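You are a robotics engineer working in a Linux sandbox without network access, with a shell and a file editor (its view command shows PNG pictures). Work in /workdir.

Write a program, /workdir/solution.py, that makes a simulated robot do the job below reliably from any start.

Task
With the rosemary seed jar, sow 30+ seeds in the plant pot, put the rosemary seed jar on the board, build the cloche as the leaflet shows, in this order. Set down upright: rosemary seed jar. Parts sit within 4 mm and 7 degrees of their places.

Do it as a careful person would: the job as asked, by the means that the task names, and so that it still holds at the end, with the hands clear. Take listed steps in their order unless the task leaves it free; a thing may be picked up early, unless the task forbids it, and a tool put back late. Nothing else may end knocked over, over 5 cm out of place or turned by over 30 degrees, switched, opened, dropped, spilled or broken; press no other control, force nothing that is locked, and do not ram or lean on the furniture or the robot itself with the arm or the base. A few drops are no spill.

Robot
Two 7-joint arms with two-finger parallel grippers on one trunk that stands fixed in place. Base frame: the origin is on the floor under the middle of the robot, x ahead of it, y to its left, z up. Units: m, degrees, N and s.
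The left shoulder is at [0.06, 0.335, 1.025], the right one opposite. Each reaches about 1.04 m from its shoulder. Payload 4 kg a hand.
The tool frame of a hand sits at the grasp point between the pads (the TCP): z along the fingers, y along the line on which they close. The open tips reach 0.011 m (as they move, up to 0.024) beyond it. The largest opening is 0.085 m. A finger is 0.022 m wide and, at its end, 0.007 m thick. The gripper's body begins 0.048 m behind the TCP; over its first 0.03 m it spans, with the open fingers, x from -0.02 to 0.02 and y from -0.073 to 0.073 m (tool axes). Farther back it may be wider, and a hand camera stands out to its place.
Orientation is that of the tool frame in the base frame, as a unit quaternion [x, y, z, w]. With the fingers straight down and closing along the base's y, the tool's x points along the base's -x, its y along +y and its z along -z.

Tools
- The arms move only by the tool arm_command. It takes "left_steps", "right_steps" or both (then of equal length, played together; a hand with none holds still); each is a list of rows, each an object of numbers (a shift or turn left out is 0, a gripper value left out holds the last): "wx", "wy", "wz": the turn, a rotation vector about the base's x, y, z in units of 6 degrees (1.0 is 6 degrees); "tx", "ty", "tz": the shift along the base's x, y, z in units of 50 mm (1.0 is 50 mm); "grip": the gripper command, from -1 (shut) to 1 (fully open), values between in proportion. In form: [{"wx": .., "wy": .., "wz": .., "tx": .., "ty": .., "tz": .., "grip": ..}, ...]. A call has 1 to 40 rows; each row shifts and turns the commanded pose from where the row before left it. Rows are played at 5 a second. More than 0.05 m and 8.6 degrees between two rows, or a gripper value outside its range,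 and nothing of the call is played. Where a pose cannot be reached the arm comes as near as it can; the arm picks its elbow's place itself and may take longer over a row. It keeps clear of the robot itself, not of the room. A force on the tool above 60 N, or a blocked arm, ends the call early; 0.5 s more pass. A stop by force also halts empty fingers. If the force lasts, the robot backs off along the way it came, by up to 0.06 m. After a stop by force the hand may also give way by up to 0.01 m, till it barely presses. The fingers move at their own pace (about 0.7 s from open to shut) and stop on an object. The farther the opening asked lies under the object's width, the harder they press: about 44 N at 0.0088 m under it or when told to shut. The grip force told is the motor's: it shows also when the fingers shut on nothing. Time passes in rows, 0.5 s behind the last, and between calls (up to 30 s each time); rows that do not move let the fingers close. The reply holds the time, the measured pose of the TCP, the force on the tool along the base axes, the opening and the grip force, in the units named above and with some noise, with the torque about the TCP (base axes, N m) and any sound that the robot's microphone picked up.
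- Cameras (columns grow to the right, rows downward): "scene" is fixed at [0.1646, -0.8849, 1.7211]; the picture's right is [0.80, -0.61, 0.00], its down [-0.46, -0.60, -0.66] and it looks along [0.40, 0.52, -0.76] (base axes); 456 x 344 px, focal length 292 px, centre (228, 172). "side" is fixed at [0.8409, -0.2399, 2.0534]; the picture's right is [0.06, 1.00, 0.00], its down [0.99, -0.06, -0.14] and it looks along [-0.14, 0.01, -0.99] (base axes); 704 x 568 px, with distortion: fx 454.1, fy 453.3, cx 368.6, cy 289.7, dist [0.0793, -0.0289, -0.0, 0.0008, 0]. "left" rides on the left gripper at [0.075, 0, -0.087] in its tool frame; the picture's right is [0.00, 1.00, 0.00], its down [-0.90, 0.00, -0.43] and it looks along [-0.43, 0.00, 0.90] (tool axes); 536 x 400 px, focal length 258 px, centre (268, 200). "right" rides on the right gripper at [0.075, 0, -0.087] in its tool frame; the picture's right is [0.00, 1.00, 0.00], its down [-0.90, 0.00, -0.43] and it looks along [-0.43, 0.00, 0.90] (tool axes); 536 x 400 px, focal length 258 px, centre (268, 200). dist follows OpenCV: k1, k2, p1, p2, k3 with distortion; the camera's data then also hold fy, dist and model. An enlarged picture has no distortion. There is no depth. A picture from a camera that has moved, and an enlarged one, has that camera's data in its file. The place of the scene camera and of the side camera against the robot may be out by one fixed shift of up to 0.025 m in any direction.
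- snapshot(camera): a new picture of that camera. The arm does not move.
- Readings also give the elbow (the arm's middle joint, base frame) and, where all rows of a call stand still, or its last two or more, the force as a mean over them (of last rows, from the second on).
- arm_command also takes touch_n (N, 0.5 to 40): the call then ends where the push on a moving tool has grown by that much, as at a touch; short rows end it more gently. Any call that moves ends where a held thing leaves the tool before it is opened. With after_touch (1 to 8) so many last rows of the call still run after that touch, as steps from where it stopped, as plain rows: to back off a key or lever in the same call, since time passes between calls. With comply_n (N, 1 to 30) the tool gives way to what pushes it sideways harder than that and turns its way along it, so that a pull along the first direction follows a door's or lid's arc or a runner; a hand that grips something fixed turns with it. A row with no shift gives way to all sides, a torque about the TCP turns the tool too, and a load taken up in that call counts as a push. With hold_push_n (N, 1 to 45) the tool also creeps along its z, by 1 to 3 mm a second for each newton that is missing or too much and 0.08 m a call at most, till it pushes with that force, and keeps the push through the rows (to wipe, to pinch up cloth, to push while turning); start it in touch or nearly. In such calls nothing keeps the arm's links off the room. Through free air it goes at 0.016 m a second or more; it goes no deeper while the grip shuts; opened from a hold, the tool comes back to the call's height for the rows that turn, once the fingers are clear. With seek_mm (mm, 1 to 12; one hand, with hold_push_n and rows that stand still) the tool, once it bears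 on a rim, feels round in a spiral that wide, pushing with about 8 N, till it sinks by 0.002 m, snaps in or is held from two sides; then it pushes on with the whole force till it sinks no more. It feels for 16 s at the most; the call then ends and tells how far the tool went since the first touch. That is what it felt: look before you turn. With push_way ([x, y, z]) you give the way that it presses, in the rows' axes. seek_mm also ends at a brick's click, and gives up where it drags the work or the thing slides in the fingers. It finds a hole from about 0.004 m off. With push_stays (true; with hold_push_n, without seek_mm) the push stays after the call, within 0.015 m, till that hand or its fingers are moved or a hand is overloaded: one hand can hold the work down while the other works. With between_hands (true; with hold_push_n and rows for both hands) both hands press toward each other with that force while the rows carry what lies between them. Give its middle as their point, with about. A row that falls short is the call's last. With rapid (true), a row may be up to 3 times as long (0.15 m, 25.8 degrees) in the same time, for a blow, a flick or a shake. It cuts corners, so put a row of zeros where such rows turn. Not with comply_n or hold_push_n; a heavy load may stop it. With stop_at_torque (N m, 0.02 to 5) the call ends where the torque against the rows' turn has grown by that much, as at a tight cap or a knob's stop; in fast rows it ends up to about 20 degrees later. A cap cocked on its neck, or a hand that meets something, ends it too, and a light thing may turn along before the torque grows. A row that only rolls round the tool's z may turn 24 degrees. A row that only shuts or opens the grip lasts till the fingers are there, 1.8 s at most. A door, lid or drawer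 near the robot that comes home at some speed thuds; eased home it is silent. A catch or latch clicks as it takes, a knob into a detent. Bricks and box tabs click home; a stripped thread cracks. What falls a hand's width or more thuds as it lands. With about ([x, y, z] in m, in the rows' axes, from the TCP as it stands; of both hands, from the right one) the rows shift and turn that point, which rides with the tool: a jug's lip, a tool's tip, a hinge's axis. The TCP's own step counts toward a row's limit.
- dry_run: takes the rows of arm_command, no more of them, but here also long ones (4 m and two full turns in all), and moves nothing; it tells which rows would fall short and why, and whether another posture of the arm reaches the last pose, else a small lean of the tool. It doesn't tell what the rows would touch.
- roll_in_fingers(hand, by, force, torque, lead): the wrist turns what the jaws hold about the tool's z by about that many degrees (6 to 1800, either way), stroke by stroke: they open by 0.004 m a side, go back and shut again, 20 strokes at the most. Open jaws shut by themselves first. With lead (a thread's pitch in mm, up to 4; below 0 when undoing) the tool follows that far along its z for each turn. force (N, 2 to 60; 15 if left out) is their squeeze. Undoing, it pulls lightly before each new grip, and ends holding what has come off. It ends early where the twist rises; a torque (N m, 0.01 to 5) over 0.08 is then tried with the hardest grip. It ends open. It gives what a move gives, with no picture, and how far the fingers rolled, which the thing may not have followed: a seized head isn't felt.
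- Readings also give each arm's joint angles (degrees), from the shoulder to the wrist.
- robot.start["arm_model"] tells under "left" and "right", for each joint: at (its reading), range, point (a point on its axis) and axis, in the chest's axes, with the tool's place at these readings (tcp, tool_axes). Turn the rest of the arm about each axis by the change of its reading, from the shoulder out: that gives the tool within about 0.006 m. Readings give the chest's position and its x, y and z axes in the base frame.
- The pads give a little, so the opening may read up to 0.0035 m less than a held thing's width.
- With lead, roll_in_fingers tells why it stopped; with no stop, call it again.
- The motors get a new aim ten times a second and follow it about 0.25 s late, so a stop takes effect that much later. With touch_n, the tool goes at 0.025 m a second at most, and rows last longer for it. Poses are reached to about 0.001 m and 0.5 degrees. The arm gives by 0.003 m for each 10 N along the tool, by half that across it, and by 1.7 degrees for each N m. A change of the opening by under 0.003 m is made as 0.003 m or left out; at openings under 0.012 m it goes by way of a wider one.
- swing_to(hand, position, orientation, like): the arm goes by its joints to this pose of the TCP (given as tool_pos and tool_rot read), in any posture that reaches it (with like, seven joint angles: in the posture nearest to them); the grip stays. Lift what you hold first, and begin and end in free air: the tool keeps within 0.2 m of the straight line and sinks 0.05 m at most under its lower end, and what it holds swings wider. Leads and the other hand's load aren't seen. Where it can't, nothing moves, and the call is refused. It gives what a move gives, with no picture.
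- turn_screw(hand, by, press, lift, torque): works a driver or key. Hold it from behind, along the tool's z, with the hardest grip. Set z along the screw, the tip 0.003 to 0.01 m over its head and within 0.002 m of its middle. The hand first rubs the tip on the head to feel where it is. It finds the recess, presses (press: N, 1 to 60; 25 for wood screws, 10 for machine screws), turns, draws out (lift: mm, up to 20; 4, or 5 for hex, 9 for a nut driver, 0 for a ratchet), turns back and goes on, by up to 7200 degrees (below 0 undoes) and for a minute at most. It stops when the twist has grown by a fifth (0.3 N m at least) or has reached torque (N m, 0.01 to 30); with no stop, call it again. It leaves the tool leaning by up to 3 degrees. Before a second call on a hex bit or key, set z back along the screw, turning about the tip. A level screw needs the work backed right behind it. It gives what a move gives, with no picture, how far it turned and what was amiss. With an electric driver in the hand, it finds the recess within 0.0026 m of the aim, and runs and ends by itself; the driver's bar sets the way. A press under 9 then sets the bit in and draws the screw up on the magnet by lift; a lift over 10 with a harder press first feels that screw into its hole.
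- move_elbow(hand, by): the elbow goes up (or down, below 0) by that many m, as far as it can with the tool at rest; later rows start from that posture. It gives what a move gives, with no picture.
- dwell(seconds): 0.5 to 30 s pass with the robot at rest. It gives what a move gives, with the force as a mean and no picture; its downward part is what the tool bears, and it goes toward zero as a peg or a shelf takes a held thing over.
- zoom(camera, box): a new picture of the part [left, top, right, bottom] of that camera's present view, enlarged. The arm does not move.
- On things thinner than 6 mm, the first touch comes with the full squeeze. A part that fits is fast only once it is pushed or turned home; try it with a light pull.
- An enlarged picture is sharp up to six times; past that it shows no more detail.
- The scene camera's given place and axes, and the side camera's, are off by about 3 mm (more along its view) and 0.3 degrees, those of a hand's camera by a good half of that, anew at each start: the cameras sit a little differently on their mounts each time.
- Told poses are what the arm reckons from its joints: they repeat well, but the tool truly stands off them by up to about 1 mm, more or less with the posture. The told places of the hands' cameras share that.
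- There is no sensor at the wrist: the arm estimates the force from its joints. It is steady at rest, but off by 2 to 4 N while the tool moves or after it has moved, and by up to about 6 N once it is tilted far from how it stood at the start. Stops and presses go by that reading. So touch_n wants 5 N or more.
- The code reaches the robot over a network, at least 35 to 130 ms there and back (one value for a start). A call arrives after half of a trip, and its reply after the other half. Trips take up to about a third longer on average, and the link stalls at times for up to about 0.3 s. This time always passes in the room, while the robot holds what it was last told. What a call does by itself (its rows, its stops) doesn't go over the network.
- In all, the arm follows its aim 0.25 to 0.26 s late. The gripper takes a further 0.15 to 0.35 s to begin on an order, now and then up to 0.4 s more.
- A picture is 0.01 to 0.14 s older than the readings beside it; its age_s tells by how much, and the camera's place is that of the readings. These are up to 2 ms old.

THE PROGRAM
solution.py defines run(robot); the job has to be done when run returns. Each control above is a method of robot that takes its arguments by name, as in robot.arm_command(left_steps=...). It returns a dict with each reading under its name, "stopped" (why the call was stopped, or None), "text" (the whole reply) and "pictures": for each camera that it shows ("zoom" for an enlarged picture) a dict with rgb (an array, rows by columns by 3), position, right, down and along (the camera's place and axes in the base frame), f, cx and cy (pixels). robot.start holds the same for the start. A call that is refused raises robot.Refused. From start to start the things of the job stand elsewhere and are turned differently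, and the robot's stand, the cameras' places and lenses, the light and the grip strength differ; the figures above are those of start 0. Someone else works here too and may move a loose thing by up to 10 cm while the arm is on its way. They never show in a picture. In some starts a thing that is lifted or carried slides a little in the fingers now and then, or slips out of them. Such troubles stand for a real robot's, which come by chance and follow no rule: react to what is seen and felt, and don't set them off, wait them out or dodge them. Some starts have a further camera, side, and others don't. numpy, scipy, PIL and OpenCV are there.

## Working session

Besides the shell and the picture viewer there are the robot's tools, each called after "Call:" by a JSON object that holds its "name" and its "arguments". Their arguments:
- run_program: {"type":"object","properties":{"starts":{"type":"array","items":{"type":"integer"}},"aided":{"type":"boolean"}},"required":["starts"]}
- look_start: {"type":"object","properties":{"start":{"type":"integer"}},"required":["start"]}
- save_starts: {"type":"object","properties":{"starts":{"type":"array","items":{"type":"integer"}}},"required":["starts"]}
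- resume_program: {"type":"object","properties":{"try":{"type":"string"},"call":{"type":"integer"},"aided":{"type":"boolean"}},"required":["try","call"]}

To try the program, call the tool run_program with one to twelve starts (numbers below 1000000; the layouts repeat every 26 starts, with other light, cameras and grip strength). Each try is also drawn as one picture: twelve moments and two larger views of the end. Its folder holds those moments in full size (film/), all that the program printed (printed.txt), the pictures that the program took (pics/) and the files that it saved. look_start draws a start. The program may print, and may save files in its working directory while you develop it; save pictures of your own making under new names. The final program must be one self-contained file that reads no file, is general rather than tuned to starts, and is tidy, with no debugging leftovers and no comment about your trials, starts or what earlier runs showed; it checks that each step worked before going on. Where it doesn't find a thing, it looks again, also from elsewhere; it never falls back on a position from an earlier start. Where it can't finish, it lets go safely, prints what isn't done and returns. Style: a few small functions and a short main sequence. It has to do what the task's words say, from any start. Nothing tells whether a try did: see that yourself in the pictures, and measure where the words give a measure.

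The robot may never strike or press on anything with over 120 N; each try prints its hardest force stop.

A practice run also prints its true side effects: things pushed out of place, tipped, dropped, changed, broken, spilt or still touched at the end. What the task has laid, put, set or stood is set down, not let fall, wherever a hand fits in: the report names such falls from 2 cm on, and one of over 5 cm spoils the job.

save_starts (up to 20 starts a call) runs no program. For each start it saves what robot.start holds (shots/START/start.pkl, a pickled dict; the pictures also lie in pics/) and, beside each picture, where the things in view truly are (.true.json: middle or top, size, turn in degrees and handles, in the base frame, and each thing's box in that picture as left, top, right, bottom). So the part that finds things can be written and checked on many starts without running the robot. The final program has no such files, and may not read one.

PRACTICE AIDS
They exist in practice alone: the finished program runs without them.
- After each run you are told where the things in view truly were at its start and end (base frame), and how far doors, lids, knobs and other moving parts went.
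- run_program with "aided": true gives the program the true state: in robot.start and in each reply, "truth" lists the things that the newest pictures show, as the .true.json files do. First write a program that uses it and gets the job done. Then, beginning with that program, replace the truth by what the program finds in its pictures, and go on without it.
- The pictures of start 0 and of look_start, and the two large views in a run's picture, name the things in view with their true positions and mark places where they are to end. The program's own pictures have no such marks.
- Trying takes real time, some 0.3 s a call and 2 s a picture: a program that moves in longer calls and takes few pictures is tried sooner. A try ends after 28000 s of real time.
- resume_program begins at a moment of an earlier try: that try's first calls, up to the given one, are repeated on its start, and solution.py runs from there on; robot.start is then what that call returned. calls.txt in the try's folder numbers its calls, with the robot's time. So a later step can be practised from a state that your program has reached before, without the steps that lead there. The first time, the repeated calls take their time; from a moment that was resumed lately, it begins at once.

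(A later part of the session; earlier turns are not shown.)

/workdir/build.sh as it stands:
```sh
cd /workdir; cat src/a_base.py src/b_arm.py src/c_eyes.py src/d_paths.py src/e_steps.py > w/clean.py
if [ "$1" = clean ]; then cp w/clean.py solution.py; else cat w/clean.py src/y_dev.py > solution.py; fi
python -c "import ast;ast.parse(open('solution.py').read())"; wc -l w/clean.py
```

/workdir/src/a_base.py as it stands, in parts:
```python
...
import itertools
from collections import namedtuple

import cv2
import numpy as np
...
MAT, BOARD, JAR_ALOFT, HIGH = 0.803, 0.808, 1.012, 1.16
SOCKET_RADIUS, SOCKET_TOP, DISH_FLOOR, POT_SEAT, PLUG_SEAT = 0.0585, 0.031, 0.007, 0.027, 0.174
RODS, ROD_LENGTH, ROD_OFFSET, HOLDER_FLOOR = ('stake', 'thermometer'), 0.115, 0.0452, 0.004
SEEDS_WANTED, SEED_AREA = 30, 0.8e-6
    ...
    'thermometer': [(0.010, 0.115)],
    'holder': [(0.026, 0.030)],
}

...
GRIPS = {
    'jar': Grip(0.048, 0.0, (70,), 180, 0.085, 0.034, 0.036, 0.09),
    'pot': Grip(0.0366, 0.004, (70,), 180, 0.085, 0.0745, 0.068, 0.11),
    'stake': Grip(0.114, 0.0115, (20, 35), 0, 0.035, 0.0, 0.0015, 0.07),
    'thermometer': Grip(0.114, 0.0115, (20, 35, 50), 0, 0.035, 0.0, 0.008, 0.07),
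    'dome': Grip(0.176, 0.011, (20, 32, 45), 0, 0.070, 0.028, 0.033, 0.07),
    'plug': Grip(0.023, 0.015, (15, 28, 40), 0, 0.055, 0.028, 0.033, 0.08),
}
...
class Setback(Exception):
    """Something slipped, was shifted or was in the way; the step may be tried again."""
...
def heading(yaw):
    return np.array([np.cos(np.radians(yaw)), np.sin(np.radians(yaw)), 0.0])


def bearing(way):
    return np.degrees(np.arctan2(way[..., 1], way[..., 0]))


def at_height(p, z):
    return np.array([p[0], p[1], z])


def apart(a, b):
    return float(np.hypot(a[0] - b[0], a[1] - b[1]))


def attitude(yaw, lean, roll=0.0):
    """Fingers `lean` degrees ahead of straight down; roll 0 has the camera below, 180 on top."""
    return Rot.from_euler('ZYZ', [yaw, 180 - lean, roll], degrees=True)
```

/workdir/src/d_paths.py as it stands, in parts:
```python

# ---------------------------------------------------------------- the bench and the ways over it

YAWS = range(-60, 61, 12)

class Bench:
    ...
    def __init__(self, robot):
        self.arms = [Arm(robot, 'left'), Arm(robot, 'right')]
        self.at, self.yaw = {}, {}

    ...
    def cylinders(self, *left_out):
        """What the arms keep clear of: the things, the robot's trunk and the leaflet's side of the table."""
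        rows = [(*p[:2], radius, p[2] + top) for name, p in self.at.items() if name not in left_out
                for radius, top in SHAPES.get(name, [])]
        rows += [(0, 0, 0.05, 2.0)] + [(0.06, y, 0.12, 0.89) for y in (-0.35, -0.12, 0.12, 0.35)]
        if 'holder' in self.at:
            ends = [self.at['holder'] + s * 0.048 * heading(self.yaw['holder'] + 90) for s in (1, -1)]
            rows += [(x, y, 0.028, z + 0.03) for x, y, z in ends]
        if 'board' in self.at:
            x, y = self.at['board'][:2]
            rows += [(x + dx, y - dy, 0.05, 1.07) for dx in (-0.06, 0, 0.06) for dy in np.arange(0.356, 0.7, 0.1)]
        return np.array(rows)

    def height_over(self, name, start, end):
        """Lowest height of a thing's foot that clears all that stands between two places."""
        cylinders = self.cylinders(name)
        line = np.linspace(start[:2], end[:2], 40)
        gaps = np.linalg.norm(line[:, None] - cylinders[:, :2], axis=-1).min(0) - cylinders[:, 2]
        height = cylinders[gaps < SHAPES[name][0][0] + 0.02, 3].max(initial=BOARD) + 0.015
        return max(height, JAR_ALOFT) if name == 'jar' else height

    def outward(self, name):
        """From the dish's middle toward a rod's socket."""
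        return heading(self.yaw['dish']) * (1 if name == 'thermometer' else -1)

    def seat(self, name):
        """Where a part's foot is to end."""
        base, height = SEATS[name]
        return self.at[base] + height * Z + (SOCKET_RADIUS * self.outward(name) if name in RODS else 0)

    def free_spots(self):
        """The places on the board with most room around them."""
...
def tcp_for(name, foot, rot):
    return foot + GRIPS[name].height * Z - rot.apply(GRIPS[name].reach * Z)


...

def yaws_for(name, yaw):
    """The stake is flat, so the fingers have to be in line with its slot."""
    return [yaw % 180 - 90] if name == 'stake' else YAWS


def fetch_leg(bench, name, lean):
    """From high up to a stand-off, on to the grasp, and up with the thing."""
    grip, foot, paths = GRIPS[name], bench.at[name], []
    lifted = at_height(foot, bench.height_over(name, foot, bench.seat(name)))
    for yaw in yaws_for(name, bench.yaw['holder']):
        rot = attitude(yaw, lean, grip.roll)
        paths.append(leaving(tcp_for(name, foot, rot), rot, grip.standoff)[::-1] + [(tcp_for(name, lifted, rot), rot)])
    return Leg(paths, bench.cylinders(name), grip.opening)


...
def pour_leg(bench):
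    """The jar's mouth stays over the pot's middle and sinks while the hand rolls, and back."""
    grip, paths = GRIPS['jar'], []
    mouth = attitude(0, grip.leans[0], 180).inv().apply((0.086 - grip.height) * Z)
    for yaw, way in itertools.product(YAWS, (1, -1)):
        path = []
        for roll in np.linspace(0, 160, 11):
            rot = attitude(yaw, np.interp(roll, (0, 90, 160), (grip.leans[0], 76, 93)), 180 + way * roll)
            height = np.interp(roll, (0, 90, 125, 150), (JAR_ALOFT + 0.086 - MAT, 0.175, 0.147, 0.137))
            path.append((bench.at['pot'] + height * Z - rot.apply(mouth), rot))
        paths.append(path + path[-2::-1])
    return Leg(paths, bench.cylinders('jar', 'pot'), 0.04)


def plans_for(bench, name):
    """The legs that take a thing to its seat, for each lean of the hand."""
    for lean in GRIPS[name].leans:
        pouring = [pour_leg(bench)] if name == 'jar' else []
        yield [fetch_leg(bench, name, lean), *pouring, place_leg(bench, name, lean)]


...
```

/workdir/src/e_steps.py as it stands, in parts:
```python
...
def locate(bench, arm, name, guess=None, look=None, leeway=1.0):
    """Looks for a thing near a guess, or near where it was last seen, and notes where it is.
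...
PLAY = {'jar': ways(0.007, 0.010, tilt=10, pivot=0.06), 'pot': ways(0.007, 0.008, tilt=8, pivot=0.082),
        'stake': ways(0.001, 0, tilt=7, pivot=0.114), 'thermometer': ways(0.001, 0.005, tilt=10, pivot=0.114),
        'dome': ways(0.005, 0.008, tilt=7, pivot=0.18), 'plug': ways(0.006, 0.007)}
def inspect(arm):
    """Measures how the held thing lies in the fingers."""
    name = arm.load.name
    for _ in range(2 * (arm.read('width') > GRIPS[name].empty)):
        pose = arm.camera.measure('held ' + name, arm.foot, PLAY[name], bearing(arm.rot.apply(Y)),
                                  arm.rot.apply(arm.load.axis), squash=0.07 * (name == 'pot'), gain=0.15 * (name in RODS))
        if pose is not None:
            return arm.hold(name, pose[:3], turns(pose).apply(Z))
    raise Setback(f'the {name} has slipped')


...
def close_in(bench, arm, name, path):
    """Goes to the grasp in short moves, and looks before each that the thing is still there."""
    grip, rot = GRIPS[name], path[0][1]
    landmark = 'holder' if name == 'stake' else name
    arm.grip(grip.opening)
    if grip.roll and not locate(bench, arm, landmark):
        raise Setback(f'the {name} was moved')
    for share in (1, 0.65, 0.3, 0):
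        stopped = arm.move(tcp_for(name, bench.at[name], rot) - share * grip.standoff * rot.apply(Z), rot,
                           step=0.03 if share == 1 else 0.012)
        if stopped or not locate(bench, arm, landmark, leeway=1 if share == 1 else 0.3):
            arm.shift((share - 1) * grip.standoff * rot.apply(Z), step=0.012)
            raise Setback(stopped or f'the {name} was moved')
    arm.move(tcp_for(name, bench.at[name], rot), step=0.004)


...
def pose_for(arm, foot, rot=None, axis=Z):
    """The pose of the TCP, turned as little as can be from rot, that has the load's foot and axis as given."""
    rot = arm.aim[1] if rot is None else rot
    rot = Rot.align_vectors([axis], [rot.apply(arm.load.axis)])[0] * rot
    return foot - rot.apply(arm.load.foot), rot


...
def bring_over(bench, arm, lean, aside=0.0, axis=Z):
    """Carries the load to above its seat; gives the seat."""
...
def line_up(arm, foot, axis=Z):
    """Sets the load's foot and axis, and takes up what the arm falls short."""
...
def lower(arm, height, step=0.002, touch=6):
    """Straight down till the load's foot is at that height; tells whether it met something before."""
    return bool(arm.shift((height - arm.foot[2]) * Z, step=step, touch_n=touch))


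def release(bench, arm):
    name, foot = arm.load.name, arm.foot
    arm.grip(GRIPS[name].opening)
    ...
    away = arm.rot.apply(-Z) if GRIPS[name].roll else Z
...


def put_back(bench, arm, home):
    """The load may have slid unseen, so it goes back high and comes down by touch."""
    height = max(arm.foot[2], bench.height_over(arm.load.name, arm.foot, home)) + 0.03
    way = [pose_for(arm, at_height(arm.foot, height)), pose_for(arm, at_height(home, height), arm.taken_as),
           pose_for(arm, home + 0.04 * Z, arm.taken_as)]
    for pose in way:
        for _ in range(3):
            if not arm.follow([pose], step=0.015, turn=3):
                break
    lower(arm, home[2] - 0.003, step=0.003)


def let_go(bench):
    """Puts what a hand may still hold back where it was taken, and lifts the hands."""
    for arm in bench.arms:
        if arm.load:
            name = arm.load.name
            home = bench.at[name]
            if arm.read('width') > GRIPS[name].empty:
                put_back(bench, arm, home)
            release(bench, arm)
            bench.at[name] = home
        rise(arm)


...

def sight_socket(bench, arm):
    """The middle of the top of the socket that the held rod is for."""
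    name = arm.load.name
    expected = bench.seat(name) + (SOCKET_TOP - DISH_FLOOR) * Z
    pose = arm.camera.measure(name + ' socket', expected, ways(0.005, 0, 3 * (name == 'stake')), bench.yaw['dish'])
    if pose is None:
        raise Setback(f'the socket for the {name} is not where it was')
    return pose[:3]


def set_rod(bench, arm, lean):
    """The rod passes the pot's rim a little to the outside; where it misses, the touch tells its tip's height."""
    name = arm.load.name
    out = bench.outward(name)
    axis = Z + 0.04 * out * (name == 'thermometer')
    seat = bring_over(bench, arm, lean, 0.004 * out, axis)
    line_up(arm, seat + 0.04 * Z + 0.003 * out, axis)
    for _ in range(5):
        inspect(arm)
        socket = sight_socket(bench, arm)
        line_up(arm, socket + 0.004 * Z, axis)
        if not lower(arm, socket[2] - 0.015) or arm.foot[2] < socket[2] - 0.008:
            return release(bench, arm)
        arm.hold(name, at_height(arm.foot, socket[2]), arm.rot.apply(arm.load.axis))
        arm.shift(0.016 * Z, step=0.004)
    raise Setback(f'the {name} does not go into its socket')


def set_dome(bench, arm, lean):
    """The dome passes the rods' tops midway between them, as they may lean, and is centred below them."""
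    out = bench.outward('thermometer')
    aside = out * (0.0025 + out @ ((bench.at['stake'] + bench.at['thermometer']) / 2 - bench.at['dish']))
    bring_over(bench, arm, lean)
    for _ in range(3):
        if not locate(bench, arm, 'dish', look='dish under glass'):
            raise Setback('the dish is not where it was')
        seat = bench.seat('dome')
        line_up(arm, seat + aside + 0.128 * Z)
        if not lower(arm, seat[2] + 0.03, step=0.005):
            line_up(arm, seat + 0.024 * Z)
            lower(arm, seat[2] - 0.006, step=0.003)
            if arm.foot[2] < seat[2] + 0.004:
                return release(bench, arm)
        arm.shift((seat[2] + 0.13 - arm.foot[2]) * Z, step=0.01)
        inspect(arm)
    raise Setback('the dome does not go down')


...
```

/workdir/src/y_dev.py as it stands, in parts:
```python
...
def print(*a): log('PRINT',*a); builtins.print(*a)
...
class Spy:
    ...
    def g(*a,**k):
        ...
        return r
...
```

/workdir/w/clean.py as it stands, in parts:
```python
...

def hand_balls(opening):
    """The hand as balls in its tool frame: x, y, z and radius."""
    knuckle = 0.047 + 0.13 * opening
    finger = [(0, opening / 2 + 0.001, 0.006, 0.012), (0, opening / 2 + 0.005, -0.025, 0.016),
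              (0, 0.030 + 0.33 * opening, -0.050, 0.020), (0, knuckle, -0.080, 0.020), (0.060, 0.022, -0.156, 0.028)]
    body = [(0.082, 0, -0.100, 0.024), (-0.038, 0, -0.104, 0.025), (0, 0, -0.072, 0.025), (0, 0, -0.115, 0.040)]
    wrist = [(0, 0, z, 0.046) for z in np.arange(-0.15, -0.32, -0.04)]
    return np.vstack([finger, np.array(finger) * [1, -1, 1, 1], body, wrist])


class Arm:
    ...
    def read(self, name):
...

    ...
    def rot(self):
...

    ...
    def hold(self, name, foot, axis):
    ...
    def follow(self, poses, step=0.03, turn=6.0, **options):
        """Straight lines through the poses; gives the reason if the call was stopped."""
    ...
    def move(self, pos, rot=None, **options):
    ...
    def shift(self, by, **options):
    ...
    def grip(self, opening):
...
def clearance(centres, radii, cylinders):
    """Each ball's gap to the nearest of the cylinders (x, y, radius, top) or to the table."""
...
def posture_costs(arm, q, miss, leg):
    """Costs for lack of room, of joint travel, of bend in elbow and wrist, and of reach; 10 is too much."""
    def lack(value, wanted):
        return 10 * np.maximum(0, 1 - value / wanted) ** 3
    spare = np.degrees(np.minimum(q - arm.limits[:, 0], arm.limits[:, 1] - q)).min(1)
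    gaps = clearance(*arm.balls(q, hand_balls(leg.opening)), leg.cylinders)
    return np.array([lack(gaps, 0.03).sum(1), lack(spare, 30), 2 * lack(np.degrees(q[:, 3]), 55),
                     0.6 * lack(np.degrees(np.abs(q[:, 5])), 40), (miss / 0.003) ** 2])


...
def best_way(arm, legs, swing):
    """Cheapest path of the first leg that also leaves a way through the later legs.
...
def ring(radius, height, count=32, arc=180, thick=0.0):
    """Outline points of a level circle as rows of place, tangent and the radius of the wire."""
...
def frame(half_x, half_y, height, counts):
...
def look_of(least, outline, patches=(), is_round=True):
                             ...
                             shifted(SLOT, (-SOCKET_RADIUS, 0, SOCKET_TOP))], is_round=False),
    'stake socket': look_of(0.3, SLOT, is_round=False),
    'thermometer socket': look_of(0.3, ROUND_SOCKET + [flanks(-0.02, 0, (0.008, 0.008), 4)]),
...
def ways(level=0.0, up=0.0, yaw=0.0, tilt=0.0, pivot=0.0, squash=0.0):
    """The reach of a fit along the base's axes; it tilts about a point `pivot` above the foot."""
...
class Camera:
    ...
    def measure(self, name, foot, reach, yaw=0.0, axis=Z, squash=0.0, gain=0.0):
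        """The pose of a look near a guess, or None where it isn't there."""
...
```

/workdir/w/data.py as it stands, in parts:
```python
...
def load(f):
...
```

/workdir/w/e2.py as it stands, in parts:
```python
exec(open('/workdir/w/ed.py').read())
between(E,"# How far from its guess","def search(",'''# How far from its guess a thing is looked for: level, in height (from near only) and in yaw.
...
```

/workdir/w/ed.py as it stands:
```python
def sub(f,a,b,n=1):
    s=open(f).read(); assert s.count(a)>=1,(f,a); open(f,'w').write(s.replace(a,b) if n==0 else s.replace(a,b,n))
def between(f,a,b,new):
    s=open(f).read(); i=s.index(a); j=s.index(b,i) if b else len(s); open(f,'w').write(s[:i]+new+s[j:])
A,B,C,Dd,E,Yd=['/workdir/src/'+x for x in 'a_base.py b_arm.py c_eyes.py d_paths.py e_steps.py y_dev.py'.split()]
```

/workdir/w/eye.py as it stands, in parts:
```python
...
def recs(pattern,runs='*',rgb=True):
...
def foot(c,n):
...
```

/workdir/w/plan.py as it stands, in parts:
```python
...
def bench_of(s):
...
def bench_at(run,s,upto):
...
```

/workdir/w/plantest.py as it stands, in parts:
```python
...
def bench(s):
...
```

View /workdir/w/o.png

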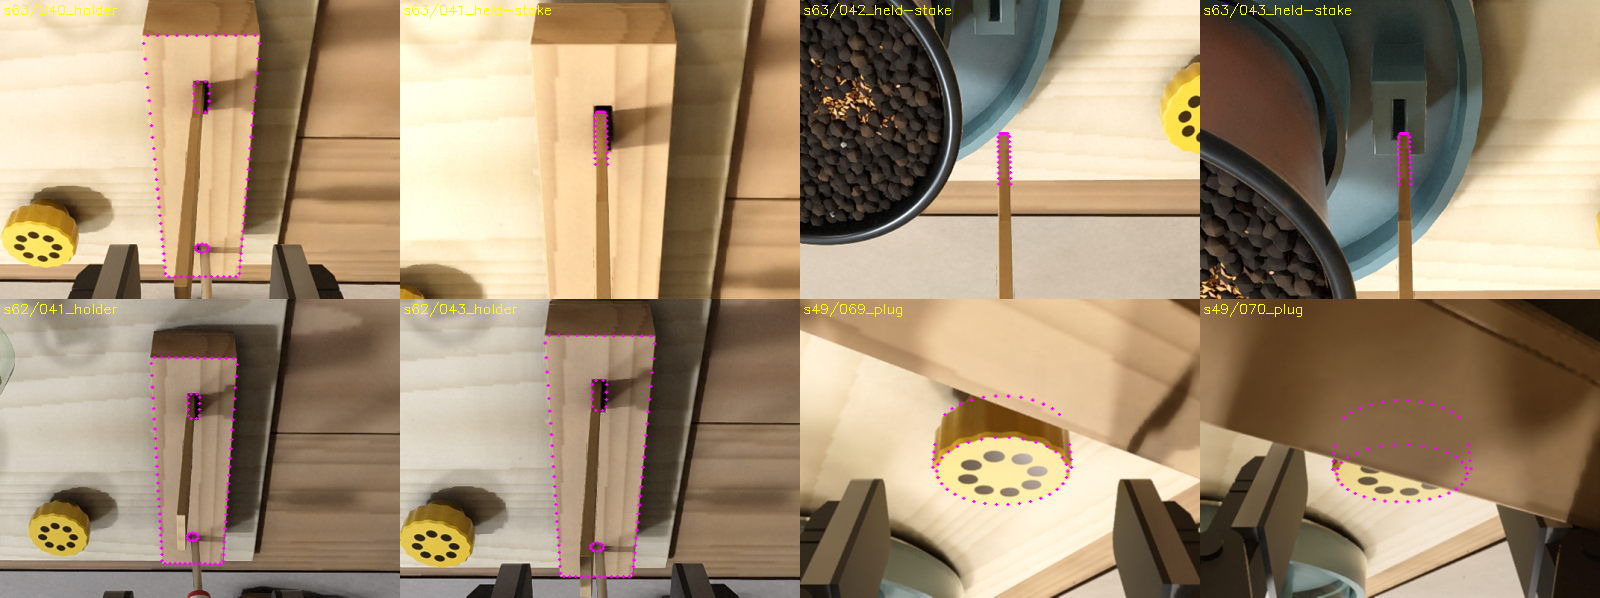

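```bash
cd /workdir && cat > w/e3.py <<'E'
exec(open('/workdir/w/ed.py').read())
between(B,"def hand_balls(","    body = [",'''def hand_balls(opening):
    """The hand as balls in its tool frame: x, y, z and radius."""
    pad, tip, knuckle = opening / 2 + 0.004, 0.024 - 1.8 * opening ** 2, 0.047 + 0.13 * opening
    finger = [(0.007, pad, tip - 0.005, 0.006), (-0.007, pad, tip - 0.005, 0.006), (0, pad, tip - 0.022, 0.011),
              (0, pad + 0.001, tip - 0.04, 0.016), (0, 0.030 + 0.33 * opening, -0.050, 0.020),
              (0, knuckle, -0.080, 0.020), (0.060, 0.022, -0.156, 0.028)]
''')
sub(B,"np.array([lack(gaps, 0.03).sum(1), lack(spare, 30)","np.array([(0.7 * lack(gaps, 0.03) + lack(gaps, 0.006)).sum(1), lack(spare, 30)")
between(Dd,"            ends = [self.at['holder']","        if 'board' in self.at",'''            along, across = heading(self.yaw['holder'] + 90), heading(self.yaw['holder'])
            rows += [(*(self.at['holder'] + u * along + v * across)[:2], 0.012, self.at['holder'][2] + 0.029)
                     for u in np.linspace(-0.061, 0.061, 8) for v in (-0.01, 0.01)]
''')
sub(A,"    'holder': [(0.026, 0.030)],\n","")
sub(A,"(15, 28, 40), 0, 0.055,","(15, 28, 40), 0, 0.050,")
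sub(Dd,"YAWS = range(-60, 61, 12)","YAWS = range(-96, 97, 12)")
E
python w/e3.py && sh build.sh && cat > w/t17.py <<'E'
# plug fetch after random shifts: cost and least gap of the hand
exec(open('/workdir/w/plan.py').read())
def choose(b,name):
    options=[]
    for rank,legs in enumerate(plans_for(b,name)):
        for arm in b.arms:
            cost,q,path=best_way(arm,legs,True); options.append((cost+3*rank,arm,path,legs[0]))
        best=min(options,key=lambda o:o[0])
        if best[0]<5: break
    cost,arm,path,leg=best
    if path is None: return 'none'
    hb=hand_balls(leg.opening); pos,rot=path[2]; g=clearance(pos+rot.apply(hb[:,:3]),hb[:,3],leg.cylinders)
    e=rot.as_euler('ZYZ',degrees=True)
    return '%s y%.0f l%.0f cost %.0f gap %.0f ball %d  %s'%(arm.hand,e[0],180-e[1],cost,1000*g.min(),g.argmin(),[round(o[0]) if o[0]<1e4 else 'x' for o in options])
if __name__=='__main__':
  for run,s,upto in (('024',49,62),('024',49,66),('024',57,63),('024',57,68),('024',47,70),('024',64,70)):
    b=bench_at(run,s,upto)
    if upto==70: b=bench_at(run,s,max(int(c['tag'].split('/')[1][:3]) for c in recs('plug',f'{run}_start{s}',False) if c['ctx']=='close_in'))
    t=time.time(); print(s,b.at['plug'],choose(b,'plug'),'%.0f s'%(time.time()-t),flush=True)
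E
python w/t17.py
```

```text
1118 w/clean.py
49 [0.66 0.03 0.81] left y-60 l28 cost 15 gap 21 ball 11  [147, 'x', 15, 21, 19, 27] 5 s
49 [0.62 0.07 0.81] left y-84 l28 cost 22 gap 10 ball 2  [119, 54, 22, 128, 31, 162] 5 s
57 [0.71 0.12 0.81] left y-60 l28 cost 15 gap 22 ball 11  [37, 'x', 15, 1090, 20, 160] 4 s
57 [0.64 0.16 0.81] left y-84 l28 cost 29 gap 6 ball 2  [48, 'x', 29, 106, 43, 586] 5 s
47 [ 0.56 -0.11  0.81] right y36 l15 cost 14 gap 27 ball 10  [17, 14, 15, 15, 19, 18] 5 s
64 [ 0.51 -0.13  0.81] right y0 l15 cost 11 gap 25 ball 9  [14, 11, 15, 15, 18, 19] 5 s
```

```bash
cd /workdir && cat w/t10.py; ls shots | tr '\n' ' '
```

```text
exec(open('/workdir/w/plan.py').read())
def brk(arm,q,path,leg):
    q=q[None]; points,_,tool=arm.chain(q); pos,rot=points[:,7],Rot.from_matrix(tool); out=[]
    for p,r in path:
        shift=p-pos; tw=(r*rot.inv()).as_rotvec(); n=int(1+max(np.abs(shift).max()/0.04,np.abs(tw).max()/0.2)); cs=[]
        for _ in range(n):
            pos,rot=pos+shift/n,Rot.from_rotvec(tw/n)*rot; q,miss=arm.solve(q,pos,rot,3); cs.append(posture_costs(arm,q,miss,leg)[:,0])
        g=clearance(*arm.balls(q,hand_balls(leg.opening)),leg.cylinders)[0]
        print('     ',p,np.max(cs,0),np.degrees(q[0]).round(0),'ball',g.argmin(),'%.3f'%g.min())
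    return q[0]
if __name__=='__main__':
  for s in map(int,sys.argv[1:]):
    b,T=bench_of(s); b.at['jar']=b.free_spots()[0]; b.at['pot']=b.seat('pot'); print('START',s,b.at['jar'])
    for legs in plans_for(b,'stake'):
        for arm in b.arms:
            c,q,path=best_way(arm,legs,True); print(arm.hand,'%.0f'%c, 'fetch only %.0f'%best_way(arm,legs[:1],True)[0])
            if q is not None and arm.hand=='right':
                q=brk(arm,q,path,legs[0]); brk(arm,q,legs[1].paths[0],legs[1])
  print(np.degrees(arm.limits).T)
0 1 10 11 12 13 14 15 16 17 18 19 2 20 21 22 23 24 25 3 4 5 6 7 8 9 
```

```bash
cd /workdir && cat > w/t18.py <<'E'
# whole sequence planned offline from true places
exec(open('/workdir/w/t17.py').read().split("if __name__")[0])
def pick(b,name):
    options=[]
    for rank,legs in enumerate(plans_for(b,name)):
        for arm in b.arms:
            cost,q,path=best_way(arm,legs,True); options.append((cost+3*rank,arm,path,legs,q))
        best=min(options,key=lambda o:o[0])
        if best[0]<5: break
    return best
def gap(leg,pos,rot):
    hb=hand_balls(leg.opening); return 1000*clearance(pos+rot.apply(hb[:,:3]),hb[:,3],leg.cylinders).min()
for s in map(int,sys.argv[1:]):
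    b,T=bench_of(s); out=[]; t=time.time()
    for name in GRIPS:
        cost,arm,path,legs,q=pick(b,name); e=path[0][1].as_euler('ZYZ',degrees=True)
        out.append('%s %s y%.0f l%.0f c%.0f g%.0f'%(name[:3],arm.hand[0],e[0],180-e[1],cost,gap(legs[0],*path[2])))
        if name=='jar':
            sp=b.free_spots(); b.at['jar']=sp[np.argmin(np.linalg.norm(sp[:,:2]-[0.5,0],axis=1))]
        else: b.at[name]=b.seat(name)
    print(s,' | '.join(out),'%.0fs'%(time.time()-t),flush=True)
E
(python w/t18.py 0 1 2 3 4 5 6 7 8 9 10 11 12 > w/o1.txt 2>&1 &) ; python w/t18.py 13 14 15 16 17 18 19 20 21 22 23 24 25 > w/o2.txt 2>&1; sleep 15; cat w/o1.txt w/o2.txt
```

```text
0 jar r y12 l70 c0 g33 | pot r y-12 l70 c6 g28 | sta l y-2 l35 c3 g70 | the r y36 l35 c4 g53 | dom r y-24 l20 c0 g52 | plu l y-60 l28 c16 g22 26s
1 jar l y-60 l70 c6 g35 | pot l y12 l70 c8 g20 | sta l y1 l20 c2 g70 | the l y-24 l35 c4 g74 | dom r y24 l20 c0 g27 | plu l y-60 l28 c15 g25 28s
2 jar r y12 l70 c2 g35 | pot r y24 l70 c24 g16 | sta r y4 l20 c16 g3 | the r y-36 l20 c1 g25 | dom r y48 l32 c3 g102 | plu r y24 l15 c12 g27 29s
3 jar l y-72 l70 c9 g35 | pot r y-24 l70 c8 g28 | sta l y-1 l20 c0 g70 | the l y36 l20 c1 g75 | dom r y0 l20 c0 g38 | plu l y-36 l15 c12 g24 28s
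4 jar r y0 l70 c2 g21 | pot r y-36 l70 c7 g28 | sta l y0 l20 c1 g70 | the r y36 l35 c3 g54 | dom r y24 l20 c0 g27 | plu l y-60 l28 c15 g23 30s
5 jar r y12 l70 c2 g17 | pot l y-48 l70 c25 g28 | sta l y-1 l20 c1 g69 | the l y12 l35 c3 g74 | dom r y24 l20 c0 g28 | plu l y-60 l28 c15 g23 30s
6 jar r y12 l70 c1 g21 | pot l y-72 l70 c16 g28 | sta l y3 l20 c0 g70 | the l y24 l35 c3 g64 | dom r y-36 l20 c0 g61 | plu l y-72 l28 c15 g31 26s
7 jar l y-48 l70 c3 g35 | pot l y12 l70 c4 g28 | sta l y1 l20 c0 g70 | the l y36 l20 c2 g75 | dom r y-12 l20 c0 g45 | plu l y-48 l15 c12 g26 28s
8 jar l y-36 l70 c11 g35 | pot l y-24 l70 c65 g3 | sta l y-2 l20 c0 g69 | the l y24 l35 c3 g62 | dom r y36 l20 c0 g27 | plu l y-60 l28 c15 g22 27s
9 jar r y12 l70 c5 g23 | pot l y-72 l70 c15 g28 | sta l y0 l20 c0 g70 | the l y12 l35 c3 g74 | dom r y-24 l20 c0 g52 | plu l y-60 l28 c15 g25 25s
10 jar r y24 l70 c0 g35 | pot l y12 l70 c14 g19 | sta l y0 l20 c0 g70 | the l y12 l35 c3 g74 | dom r y-24 l20 c0 g53 | plu l y-60 l28 c15 g24 25s
11 jar r y12 l70 c1 g23 | pot l y12 l70 c4 g28 | sta l y1 l20 c0 g70 | the l y36 l20 c2 g75 | dom r y-24 l20 c0 g53 | plu l y-36 l15 c11 g25 25s
12 jar l y-48 l70 c3 g35 | pot r y-24 l70 c21 g17 | sta r y-1 l35 c46 g-1 | the r y-36 l20 c1 g32 | dom l y0 l20 c0 g96 | plu r y0 l15 c11 g26 25s
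13 jar l y-48 l70 c6 g35 | pot l y12 l70 c3 g28 | sta l y2 l20 c0 g71 | the l y36 l35 c3 g55 | dom r y24 l20 c4 g27 | plu l y-60 l28 c15 g26 26s
14 jar l y-36 l70 c8 g35 | pot l y-12 l70 c4 g28 | sta l y-2 l20 c0 g69 | the l y36 l35 c3 g53 | dom r y-12 l32 c3 g46 | plu l y-24 l28 c16 g16 28s
15 jar r y12 l70 c1 g24 | pot l y-12 l70 c6 g23 | sta l y0 l20 c0 g70 | the l y36 l20 c4 g75 | dom r y-24 l20 c0 g53 | plu l y-36 l15 c12 g25 28s
16 jar r y24 l70 c0 g35 | pot l y-24 l70 c5 g28 | sta l y-4 l20 c1 g69 | the r y36 l35 c3 g53 | dom r y36 l20 c0 g27 | plu l y-60 l28 c15 g20 30s
17 jar r y0 l70 c0 g24 | pot r y-36 l70 c15 g17 | sta l y-1 l20 c0 g70 | the r y24 l35 c3 g62 | dom r y-36 l20 c0 g60 | plu l y-36 l15 c13 g23 31s
18 jar l y-60 l70 c7 g35 | pot l y12 l70 c8 g21 | sta l y0 l20 c0 g70 | the l y12 l35 c3 g74 | dom r y36 l20 c2 g25 | plu l y-60 l28 c15 g24 29s
19 jar r y36 l70 c4 g35 | pot r y-24 l70 c5 g28 | sta l y-2 l20 c0 g69 | the l y36 l20 c3 g75 | dom r y24 l20 c0 g28 | plu l y-36 l15 c13 g24 29s
20 jar l y-24 l70 c8 g35 | pot l y-36 l70 c8 g28 | sta l y4 l20 c0 g70 | the l y24 l20 c3 g75 | dom r y12 l32 c3 g29 | plu l y-60 l28 c15 g27 23s
21 jar l y-60 l70 c7 g35 | pot r y-24 l70 c4 g28 | sta r y-3 l35 c26 g2 | the r y-36 l35 c3 g42 | dom l y36 l20 c0 g101 | plu r y36 l15 c14 g28 24s
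22 jar l y-48 l70 c1 g35 | pot l y-72 l70 c9 g28 | sta l y2 l20 c0 g70 | the r y24 l35 c3 g67 | dom r y-36 l20 c0 g63 | plu l y-36 l15 c12 g27 27s
23 jar r y0 l70 c1 g20 | pot l y12 l70 c11 g19 | sta l y-1 l20 c2 g70 | the r y24 l35 c3 g63 | dom r y-24 l20 c0 g52 | plu l y-60 l28 c15 g23 26s
24 jar r y0 l70 c0 g31 | pot r y-24 l70 c6 g28 | sta l y0 l20 c2 g69 | the r y24 l35 c3 g64 | dom r y-12 l20 c0 g44 | plu l y-60 l28 c15 g23 25s
25 jar r y12 l70 c5 g28 | pot l y0 l70 c6 g22 | sta r y5 l20 c28 g3 | the r y-48 l20 c0 g33 | dom r y60 l32 c3 g101 | plu r y24 l15 c12 g28 26s
```

```bash
cd /workdir && cat > w/e4.py <<'E'
exec(open('/workdir/w/ed.py').read())
sub(Dd,"YAWS = range(-96, 97, 12)\n\n\n","")
sub(Dd,"# ---------------------------------------------------------------- the bench and the ways over it\n\n","# ---------------------------------------------------------------- the bench and the ways over it\n\n")
between(Dd,"def yaws_for(","def fetch_leg(",'''def yaws_for(name, slot=0.0):
    """The fingers are in line with the flat stake's slot; a hand that lies low comes from the robot's side only."""
    if name == 'stake':
        return [slot % 180 - 90]
    return range(-60, 61, 12) if GRIPS[name].roll else range(-96, 97, 12)


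''')
sub(Dd,"itertools.product(YAWS, (1, -1))","itertools.product(yaws_for('jar'), (1, -1))")
# avoid an approach that has just failed at the same place
sub(Dd,'''    for yaw in yaws_for(name, bench.yaw['holder']):
        rot = attitude(yaw, lean, grip.roll)
''','''    yaws = yaws_for(name, bench.yaw['holder'])
    failed = [yaw for place, yaw in bench.blind if apart(place, foot) < 0.01]
    for yaw in [yaw for yaw in yaws if all(abs(yaw - other) > 18 for other in failed)] or yaws:
        rot = attitude(yaw, lean, grip.roll)
''')
sub(Dd,'"""From high up to a stand-off, on to the grasp, and up with the thing."""','"""From high up to a stand-off, on to the grasp, and up with the thing; not from where it was lost from sight."""')
sub(Dd,"self.at, self.yaw = {}, {}","self.at, self.yaw, self.blind = {}, {}, []")
between(E,"    if grip.roll and not locate(bench, arm, landmark):","    arm.move(tcp_for(name, bench.at[name], rot), step=0.004)",'''    if grip.roll and not locate(bench, arm, landmark):
        raise Setback(f'the {name} is not where it was')
    for share in (1, 0.65, 0.3, 0):
        stopped = arm.move(tcp_for(name, bench.at[name], rot) - share * grip.standoff * rot.apply(Z), rot,
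                           step=0.03 if share == 1 else 0.012)
        if stopped or not locate(bench, arm, landmark, leeway=1 if share == 1 else 0.3):
            arm.shift((share - 1) * grip.standoff * rot.apply(Z), step=0.012)
            bench.blind.append((bench.at[name], bearing(rot.apply(Z))))
            raise Setback(stopped or f'the {name} is not where it was')
''')
# slides
sub(E,"""    for _ in range(2 * (arm.read('width') > GRIPS[name].empty)):
        pose = arm.camera.measure('held ' + name, arm.foot, PLAY[name], bearing""","""    for leeway in (1, 2) if arm.read('width') > GRIPS[name].empty else ():
        pose = arm.camera.measure('held ' + name, arm.foot, leeway * PLAY[name], bearing""")
sub(E,"ways(0.001, 0.005, tilt=10, pivot=0.114)","ways(0.001, 0.008, tilt=10, pivot=0.114)")
sub(Dd,"max(initial=BOARD) + 0.015","max(initial=BOARD) + (0.03 if name in RODS else 0.015)")
sub(C,"    'stake socket':","    'stake hole': look_of(0.3, [frame(0.0028, 0.0067, 0, (8, 4))], is_round=False),\n    'thermometer hole': look_of(0.4, [ring(0.0034, 0, 16)]),\n    'stake socket':")
between(E,"def sight_socket(","def set_dome(",'''def set_rod(bench, arm, lean):
    """The rod passes the pot's rim a little to the outside, and the thermometer's head leans away from it."""
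    name = arm.load.name
    out = bench.outward(name)
    axis = Z + 0.04 * out * (name == 'thermometer')
    mouth = bring_over(bench, arm, lean, 0.004 * out, axis) + (SOCKET_TOP - DISH_FLOOR) * Z
    line_up(arm, mouth + 0.022 * Z + 0.003 * out, axis)
    insert(arm, name + ' socket', mouth, bench.yaw['dish'], axis)
    release(bench, arm)


''')
between(E,"def put_back(","def let_go(",'''def insert(arm, hole, mouth, yaw, axis=Z):
    """Sights a hole and lowers the held rod into it; where it misses, the touch tells its tip's height."""
    name = arm.load.name
    for _ in range(5):
        inspect(arm)
        seen = arm.camera.measure(hole, mouth, ways(0.005, 0, 3 * (name == 'stake')), yaw)
        if seen is None:
            raise Setback(f'the {hole} is not where it was')
        line_up(arm, seen[:3] + 0.02 * Z, axis)
        if not lower(arm, mouth[2] - 0.015) or arm.foot[2] < mouth[2] - 0.008:
            return
        arm.hold(name, at_height(arm.foot, mouth[2]), arm.rot.apply(arm.load.axis))
        arm.shift(0.022 * Z, step=0.004)
    raise Setback(f'the {name} does not go into the {hole}')


def put_back(bench, arm, home):
    """The load may have slid unseen, so it goes back high and comes down by touch."""
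    name = arm.load.name
    height = max(arm.foot[2], bench.height_over(name, arm.foot, home)) + 0.02
    way = [pose_for(arm, at_height(arm.foot, height)), pose_for(arm, at_height(home, height), arm.taken_as),
           pose_for(arm, home + 0.047 * Z, arm.taken_as)]
    for pose in way:
        for _ in range(3):
            if not arm.follow([pose], step=0.015, turn=3):
                break
    if name in RODS:
        with suppress(Setback):
            insert(arm, name + ' hole', home + (HOLDER_TOP - HOLDER_FLOOR) * Z, bench.yaw['holder'])
    lower(arm, home[2] - 0.003, step=0.003)


''')
sub(A,"from collections import namedtuple\n","from collections import namedtuple\nfrom contextlib import suppress\n")
sub(A,"RODS, ROD_LENGTH, ROD_OFFSET, HOLDER_FLOOR = ('stake', 'thermometer'), 0.115, 0.0452, 0.004","RODS, ROD_LENGTH, ROD_OFFSET, HOLDER_FLOOR, HOLDER_TOP = ('stake', 'thermometer'), 0.115, 0.0452, 0.004, 0.029")
sub(Dd,"self.at['holder'][2] + 0.029)","self.at['holder'][2] + HOLDER_TOP)")
E
python w/e4.py && sh build.sh && grep -n "YAWS" src/[a-e]*.py; sed -n 1,8p src/d_paths.py; grep -n "^1[23][0-9]\|^14[0-5]" runs/024_start63/calls.txt | cut -c1-100 | head -30
```

```text
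1126 w/clean.py


# ---------------------------------------------------------------- the bench and the ways over it

class Bench:
    """The arms, and where the foot of each thing was last seen and how it was turned."""

    def __init__(self, robot):
120:120 216.5 s arm_command
121:121 216.5 s zoom
122:122 218.5 s arm_command
123:123 218.6 s zoom
124:124 220.2 s arm_command
125:125 220.3 s zoom
126:126 221.7 s arm_command
127:127 221.8 s zoom
128:128 223.0 s arm_command
129:129 224.5 s arm_command
130:130 225.9 s dwell
131:131 227.7 s arm_command
132:132 227.7 s zoom
133:133 229.8 s arm_command
134:134 232.5 s arm_command
135:135 233.3 s arm_command
136:136 233.3 s zoom
137:137 236.3 s arm_command
138:138 237.1 s arm_command
139:139 237.9 s arm_command
140:140 238.6 s arm_command
141:141 238.7 s zoom
142:142 239.0 s zoom
143:143 240.2 s arm_command
144:144 241.0 s arm_command
145:145 241.7 s arm_command
```

Call:
{"name": "run_program", "arguments": {"starts": [63,49,57,65,66,67], "aided": true}}

```text
start 63: the program ran to its end; ended at 423 s after 266 calls; force stops 0; side effects: none; picture: runs/025_start63/film.png
truly, at the start (base frame, m): rosemary seed jar middle [0.578, 0.326, 0.843], turned -78.0 degrees; plant pot middle [0.856, 0.03, 0.846], turned -174.0 degrees; board top [0.575, -0.032, 0.808], turned -89.0 degrees; cloche dish middle [0.575, -0.032, 0.826], turned -89.0 degrees; plant stake middle [0.527, 0.2, 0.869], turned -89.0 degrees; stem thermometer middle [0.62, 0.206, 0.869], turned -89.0 degrees; clear dome middle [0.577, -0.227, 0.901], turned -89.0 degrees; vent plug middle [0.623, 0.118, 0.82], turned -89.0 degrees; cloche board middle [0.575, -0.032, 0.804], turned -89.0 degrees; stake holder middle [0.572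, 0.203, 0.823], turned -89.0 degrees
truly, at the end (base frame, m): rosemary seed jar middle [0.511, 0.104, 0.851], turned -106.0 degrees; plant pot middle [0.574, -0.034, 0.878], turned -174.0 degrees; board top [0.575, -0.032, 0.808], turned -89.0 degrees; cloche dish middle [0.575, -0.032, 0.826], turned -89.0 degrees; plant stake middle [0.574, 0.027, 0.872], turned -88.0 degrees; stem thermometer middle [0.575, -0.094, 0.872], turned -134.0 degrees; clear dome middle [0.574, -0.032, 0.908], turned -65.0 degrees; vent plug middle [0.575, -0.032, 1.001], turned -152.0 degrees; cloche board middle [0.575, -0.032, 0.804], turned -89.0 degrees; stake holder middle [0.573, 0.203, 0.823], turned -89.0 degrees
truly, parts that move: seed drawer slides from 0 (shut) to 300 (open) mm: 0 at the start, 0 to 0 on the way, 0 at the end; label drawer slides from 0 (shut) to 300 (open) mm: 0 at the start, 0 to 0 on the way, 0 at the end; kitchen scale tare button slides from 0 (shut) to 2 (open) mm: -0 at the start, -0 to -0 on the way, -0 at the end; mister nozzle turns from 0 (shut) to 90 (open) degrees: 90 at the start, 90 to 90 on the way, 90 at the end; mister trigger turns from 0 (shut) to 20 (open) degrees: -0 at the start, -0 to -0 on the way, -0 at the end
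Done: the seeds are sown, the jar is on the board and the cloche is built.

start 49: the program ran to its end; ended at 411 s after 245 calls; force stops 0; side effects: none; picture: runs/025_start49/film.png
truly, at the start (base frame, m): rosemary seed jar middle [0.661, 0.225, 0.843], turned -88.0 degrees; plant pot middle [0.828, -0.019, 0.846], turned -112.0 degrees; board top [0.609, -0.117, 0.808], turned -91.0 degrees; cloche dish middle [0.609, -0.117, 0.826], turned -91.0 degrees; plant stake middle [0.567, 0.117, 0.869], turned -91.0 degrees; stem thermometer middle [0.66, 0.12, 0.869], turned -91.0 degrees; clear dome middle [0.606, -0.312, 0.901], turned -91.0 degrees; vent plug middle [0.661, 0.033, 0.82], turned -91.0 degrees; stake holder middle [0.613, 0.118, 0.823], turned -91.0 degrees; cloche board middle [0.609, -0.117, 0.804], turned -91.0 degrees
truly, at the end (base frame, m): rosemary seed jar middle [0.55, 0.024, 0.851], turned -100.0 degrees; plant pot middle [0.607, -0.116, 0.878], turned -125.0 degrees; board top [0.609, -0.117, 0.808], turned -91.0 degrees; cloche dish middle [0.609, -0.117, 0.826], turned -91.0 degrees; plant stake middle [0.61, -0.058, 0.872], turned -91.0 degrees; stem thermometer middle [0.61, -0.177, 0.872], turned -109.0 degrees; clear dome middle [0.609, -0.117, 0.908], turned -79.0 degrees; vent plug middle [0.61, -0.117, 1.001], turned -103.0 degrees; cloche board middle [0.609, -0.117, 0.804], turned -91.0 degrees; stake holder middle [0.613, 0.119, 0.823], turned -91.0 degrees
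truly, parts that move: seed drawer slides from 0 (shut) to 300 (open) mm: 0 at the start, 0 to 0 on the way, 0 at the end; label drawer slides from 0 (shut) to 300 (open) mm: 0 at the start, 0 to 0 on the way, 0 at the end; mister nozzle turns from 0 (shut) to 90 (open) degrees: 90 at the start, 90 to 90 on the way, 90 at the end; mister trigger turns from 0 (shut) to 20 (open) degrees: -0 at the start, -0 to -0 on the way, -0 at the end
Done: the seeds are sown, the jar is on the board and the cloche is built.

start 57: the program ran to its end; ended at 425 s after 257 calls; force stops 0; side effects: none; picture: runs/025_start57/film.png
truly, at the start (base frame, m): rosemary seed jar middle [0.673, 0.323, 0.843], turned -82.0 degrees; plant pot middle [0.883, -0.199, 0.846], turned 139.0 degrees; board top [0.653, -0.031, 0.808], turned -91.0 degrees; cloche dish middle [0.653, -0.031, 0.826], turned -91.0 degrees; plant stake middle [0.613, 0.202, 0.869], turned -91.0 degrees; stem thermometer middle [0.705, 0.205, 0.869], turned -91.0 degrees; clear dome middle [0.649, -0.226, 0.901], turned -91.0 degrees; vent plug middle [0.706, 0.118, 0.82], turned -91.0 degrees; stake holder middle [0.658, 0.204, 0.823], turned -91.0 degrees
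truly, at the end (base frame, m): rosemary seed jar middle [0.594, 0.092, 0.851], turned -119.0 degrees; plant pot middle [0.651, -0.031, 0.878], turned 175.0 degrees; board top [0.653, -0.031, 0.808], turned -91.0 degrees; cloche dish middle [0.653, -0.031, 0.826], turned -91.0 degrees; plant stake middle [0.654, 0.028, 0.872], turned -91.0 degrees; stem thermometer middle [0.649, -0.093, 0.872], turned -136.0 degrees; clear dome middle [0.654, -0.03, 0.908], turned -43.0 degrees; vent plug middle [0.654, -0.03, 1.001], turned -116.0 degrees; cloche board middle [0.653, -0.031, 0.804], turned -91.0 degrees; stake holder middle [0.658, 0.204, 0.823], turned -91.0 degrees
truly, parts that move: seed drawer slides from 0 (shut) to 300 (open) mm: 0 at the start, 0 to 0 on the way, 0 at the end; label drawer slides from 0 (shut) to 300 (open) mm: 0 at the start, 0 to 0 on the way, 0 at the end; mister nozzle turns from 0 (shut) to 90 (open) degrees: 90 at the start, 90 to 90 on the way, 90 at the end; mister trigger turns from 0 (shut) to 20 (open) degrees: -0 at the start, -0 to -0 on the way, -0 at the end; propagator switch turns from -12 (shut) to 12 (open) degrees: -12 at the start, -12 to -12 on the way, -12 at the end; cloth drawer slides from 0 (shut) to 300 (open) mm: 0 at the start, 0 to 0 on the way, 0 at the end
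Done: the seeds are sown, the jar is on the board and the cloche is built.

start 65: the program ran to its end; ended at 446 s after 262 calls; force stops 0; side effects: none; picture: runs/025_start65/film.png
truly, at the start (base frame, m): rosemary seed jar middle [0.669, 0.433, 0.843], turned -89.0 degrees; plant pot middle [0.948, 0.147, 0.846], turned 90.0 degrees; board top [0.67, 0.033, 0.808], turned -88.0 degrees; cloche dish middle [0.67, 0.033, 0.826], turned -88.0 degrees; plant stake middle [0.618, 0.265, 0.869], turned -88.0 degrees; stem thermometer middle [0.711, 0.272, 0.869], turned -88.0 degrees; clear dome middle [0.676, -0.162, 0.901], turned -88.0 degrees; vent plug middle [0.716, 0.185, 0.82], turned -88.0 degrees; stake holder middle [0.663, 0.268, 0.823], turned -88.0 degrees; cloche board middle [0.67, 0.033, 0.804], turned -88.0 degrees
truly, at the end (base frame, m): rosemary seed jar middle [0.605, 0.167, 0.851], turned -18.0 degrees; plant pot middle [0.67, 0.035, 0.878], turned 102.0 degrees; board top [0.67, 0.033, 0.808], turned -88.0 degrees; cloche dish middle [0.67, 0.033, 0.826], turned -88.0 degrees; plant stake middle [0.669, 0.091, 0.872], turned -89.0 degrees; stem thermometer middle [0.671, -0.028, 0.872], turned -100.0 degrees; clear dome middle [0.671, 0.033, 0.908], turned -76.0 degrees; vent plug middle [0.672, 0.033, 1.001], turned -148.0 degrees; cloche board middle [0.67, 0.033, 0.804], turned -88.0 degrees; stake holder middle [0.663, 0.269, 0.823], turned -88.0 degrees
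truly, parts that move: seed drawer slides from 0 (shut) to 300 (open) mm: 0 at the start, 0 to 0 on the way, 0 at the end; kitchen scale tare button slides from 0 (shut) to 2 (open) mm: -0 at the start, -0 to -0 on the way, -0 at the end; label drawer slides from 0 (shut) to 300 (open) mm: 0 at the start, 0 to 0 on the way, 0 at the end; mister nozzle turns from 0 (shut) to 90 (open) degrees: 90 at the start, 90 to 90 on the way, 90 at the end; mister trigger turns from 0 (shut) to 20 (open) degrees: -0 at the start, -0 to -0 on the way, -0 at the end
Done: the seeds are sown, the jar is on the board and the cloche is built.

start 66: the program ran to its end; ended at 457 s after 280 calls; force stops 0; side effects: none; picture: runs/025_start66/film.png
truly, at the start (base frame, m): rosemary seed jar middle [0.701, 0.389, 0.843], turned -82.0 degrees; plant pot middle [0.978, 0.019, 0.846], turned -180.0 degrees; board top [0.673, 0.038, 0.808], turned -92.0 degrees; cloche dish middle [0.673, 0.038, 0.826], turned -92.0 degrees; plant stake middle [0.638, 0.273, 0.869], turned -92.0 degrees; stem thermometer middle [0.73, 0.274, 0.869], turned -92.0 degrees; clear dome middle [0.665, -0.157, 0.901], turned -92.0 degrees; vent plug middle [0.729, 0.186, 0.82], turned -92.0 degrees; stake holder middle [0.683, 0.273, 0.823], turned -92.0 degrees; cloche board middle [0.673, 0.038, 0.804], turned -92.0 degrees
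truly, at the end (base frame, m): rosemary seed jar middle [0.621, 0.206, 0.851], turned 15.0 degrees; plant pot middle [0.673, 0.038, 0.878], turned -180.0 degrees; board top [0.673, 0.038, 0.808], turned -92.0 degrees; cloche dish middle [0.673, 0.038, 0.826], turned -92.0 degrees; plant stake middle [0.676, 0.096, 0.872], turned -92.0 degrees; stem thermometer middle [0.673, -0.022, 0.872], turned -113.0 degrees; clear dome middle [0.674, 0.038, 0.908], turned -83.0 degrees; vent plug middle [0.674, 0.037, 1.001], turned -128.0 degrees; cloche board middle [0.673, 0.038, 0.804], turned -92.0 degrees; stake holder middle [0.683, 0.273, 0.823], turned -92.0 degrees
truly, parts that move: seed drawer slides from 0 (shut) to 300 (open) mm: 0 at the start, 0 to 0 on the way, 0 at the end; mister nozzle turns from 0 (shut) to 90 (open) degrees: 90 at the start, 90 to 90 on the way, 90 at the end; label drawer slides from 0 (shut) to 300 (open) mm: 0 at the start, 0 to 0 on the way, 0 at the end; mister trigger turns from 0 (shut) to 20 (open) degrees: -0 at the start, -0 to -0 on the way, -0 at the end
Setback: the dome is not where it was.
Done: the seeds are sown, the jar is on the board and the cloche is built.

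start 67: the program ran to its end; ended at 427 s after 258 calls; force stops 0; side effects: none; picture: runs/025_start67/film.png
truly, at the start (base frame, m): rosemary seed jar middle [0.597, 0.304, 0.843], turned -80.0 degrees; plant pot middle [0.814, -0.127, 0.846], turned 147.0 degrees; board top [0.566, -0.054, 0.808], turned -90.0 degrees; cloche dish middle [0.566, -0.054, 0.826], turned -90.0 degrees; plant stake middle [0.521, 0.178, 0.869], turned -90.0 degrees; stem thermometer middle [0.614, 0.183, 0.869], turned -90.0 degrees; clear dome middle [0.566, -0.249, 0.901], turned -90.0 degrees; vent plug middle [0.616, 0.095, 0.82], turned -90.0 degrees; stake holder middle [0.566, 0.181, 0.823], turned -90.0 degrees; cloche board middle [0.566, -0.054, 0.804], turned -90.0 degrees; wooden dibber middle [0.735, 0.251, 0.813], turned 82.0 degrees
truly, at the end (base frame, m): rosemary seed jar middle [0.51, 0.085, 0.851], turned -104.0 degrees; plant pot middle [0.565, -0.053, 0.878], turned 156.0 degrees; board top [0.566, -0.054, 0.808], turned -90.0 degrees; cloche dish middle [0.566, -0.055, 0.826], turned -90.0 degrees; plant stake middle [0.566, 0.004, 0.872], turned -90.0 degrees; stem thermometer middle [0.568, -0.116, 0.872], turned -135.0 degrees; clear dome middle [0.567, -0.054, 0.908], turned -66.0 degrees; vent plug middle [0.568, -0.054, 1.001], turned -150.0 degrees; cloche board middle [0.566, -0.054, 0.804], turned -90.0 degrees; stake holder middle [0.566, 0.18, 0.823], turned -90.0 degrees
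truly, parts that move: seed drawer slides from 0 (shut) to 300 (open) mm: 0 at the start, 0 to 0 on the way, 0 at the end; label drawer slides from 0 (shut) to 300 (open) mm: 0 at the start, 0 to 0 on the way, 0 at the end; mister nozzle turns from 0 (shut) to 90 (open) degrees: 90 at the start, 90 to 90 on the way, 90 at the end; mister trigger turns from 0 (shut) to 20 (open) degrees: -0 at the start, -0 to -0 on the way, -0 at the end
Done: the seeds are sown, the jar is on the board and the cloche is built.
```

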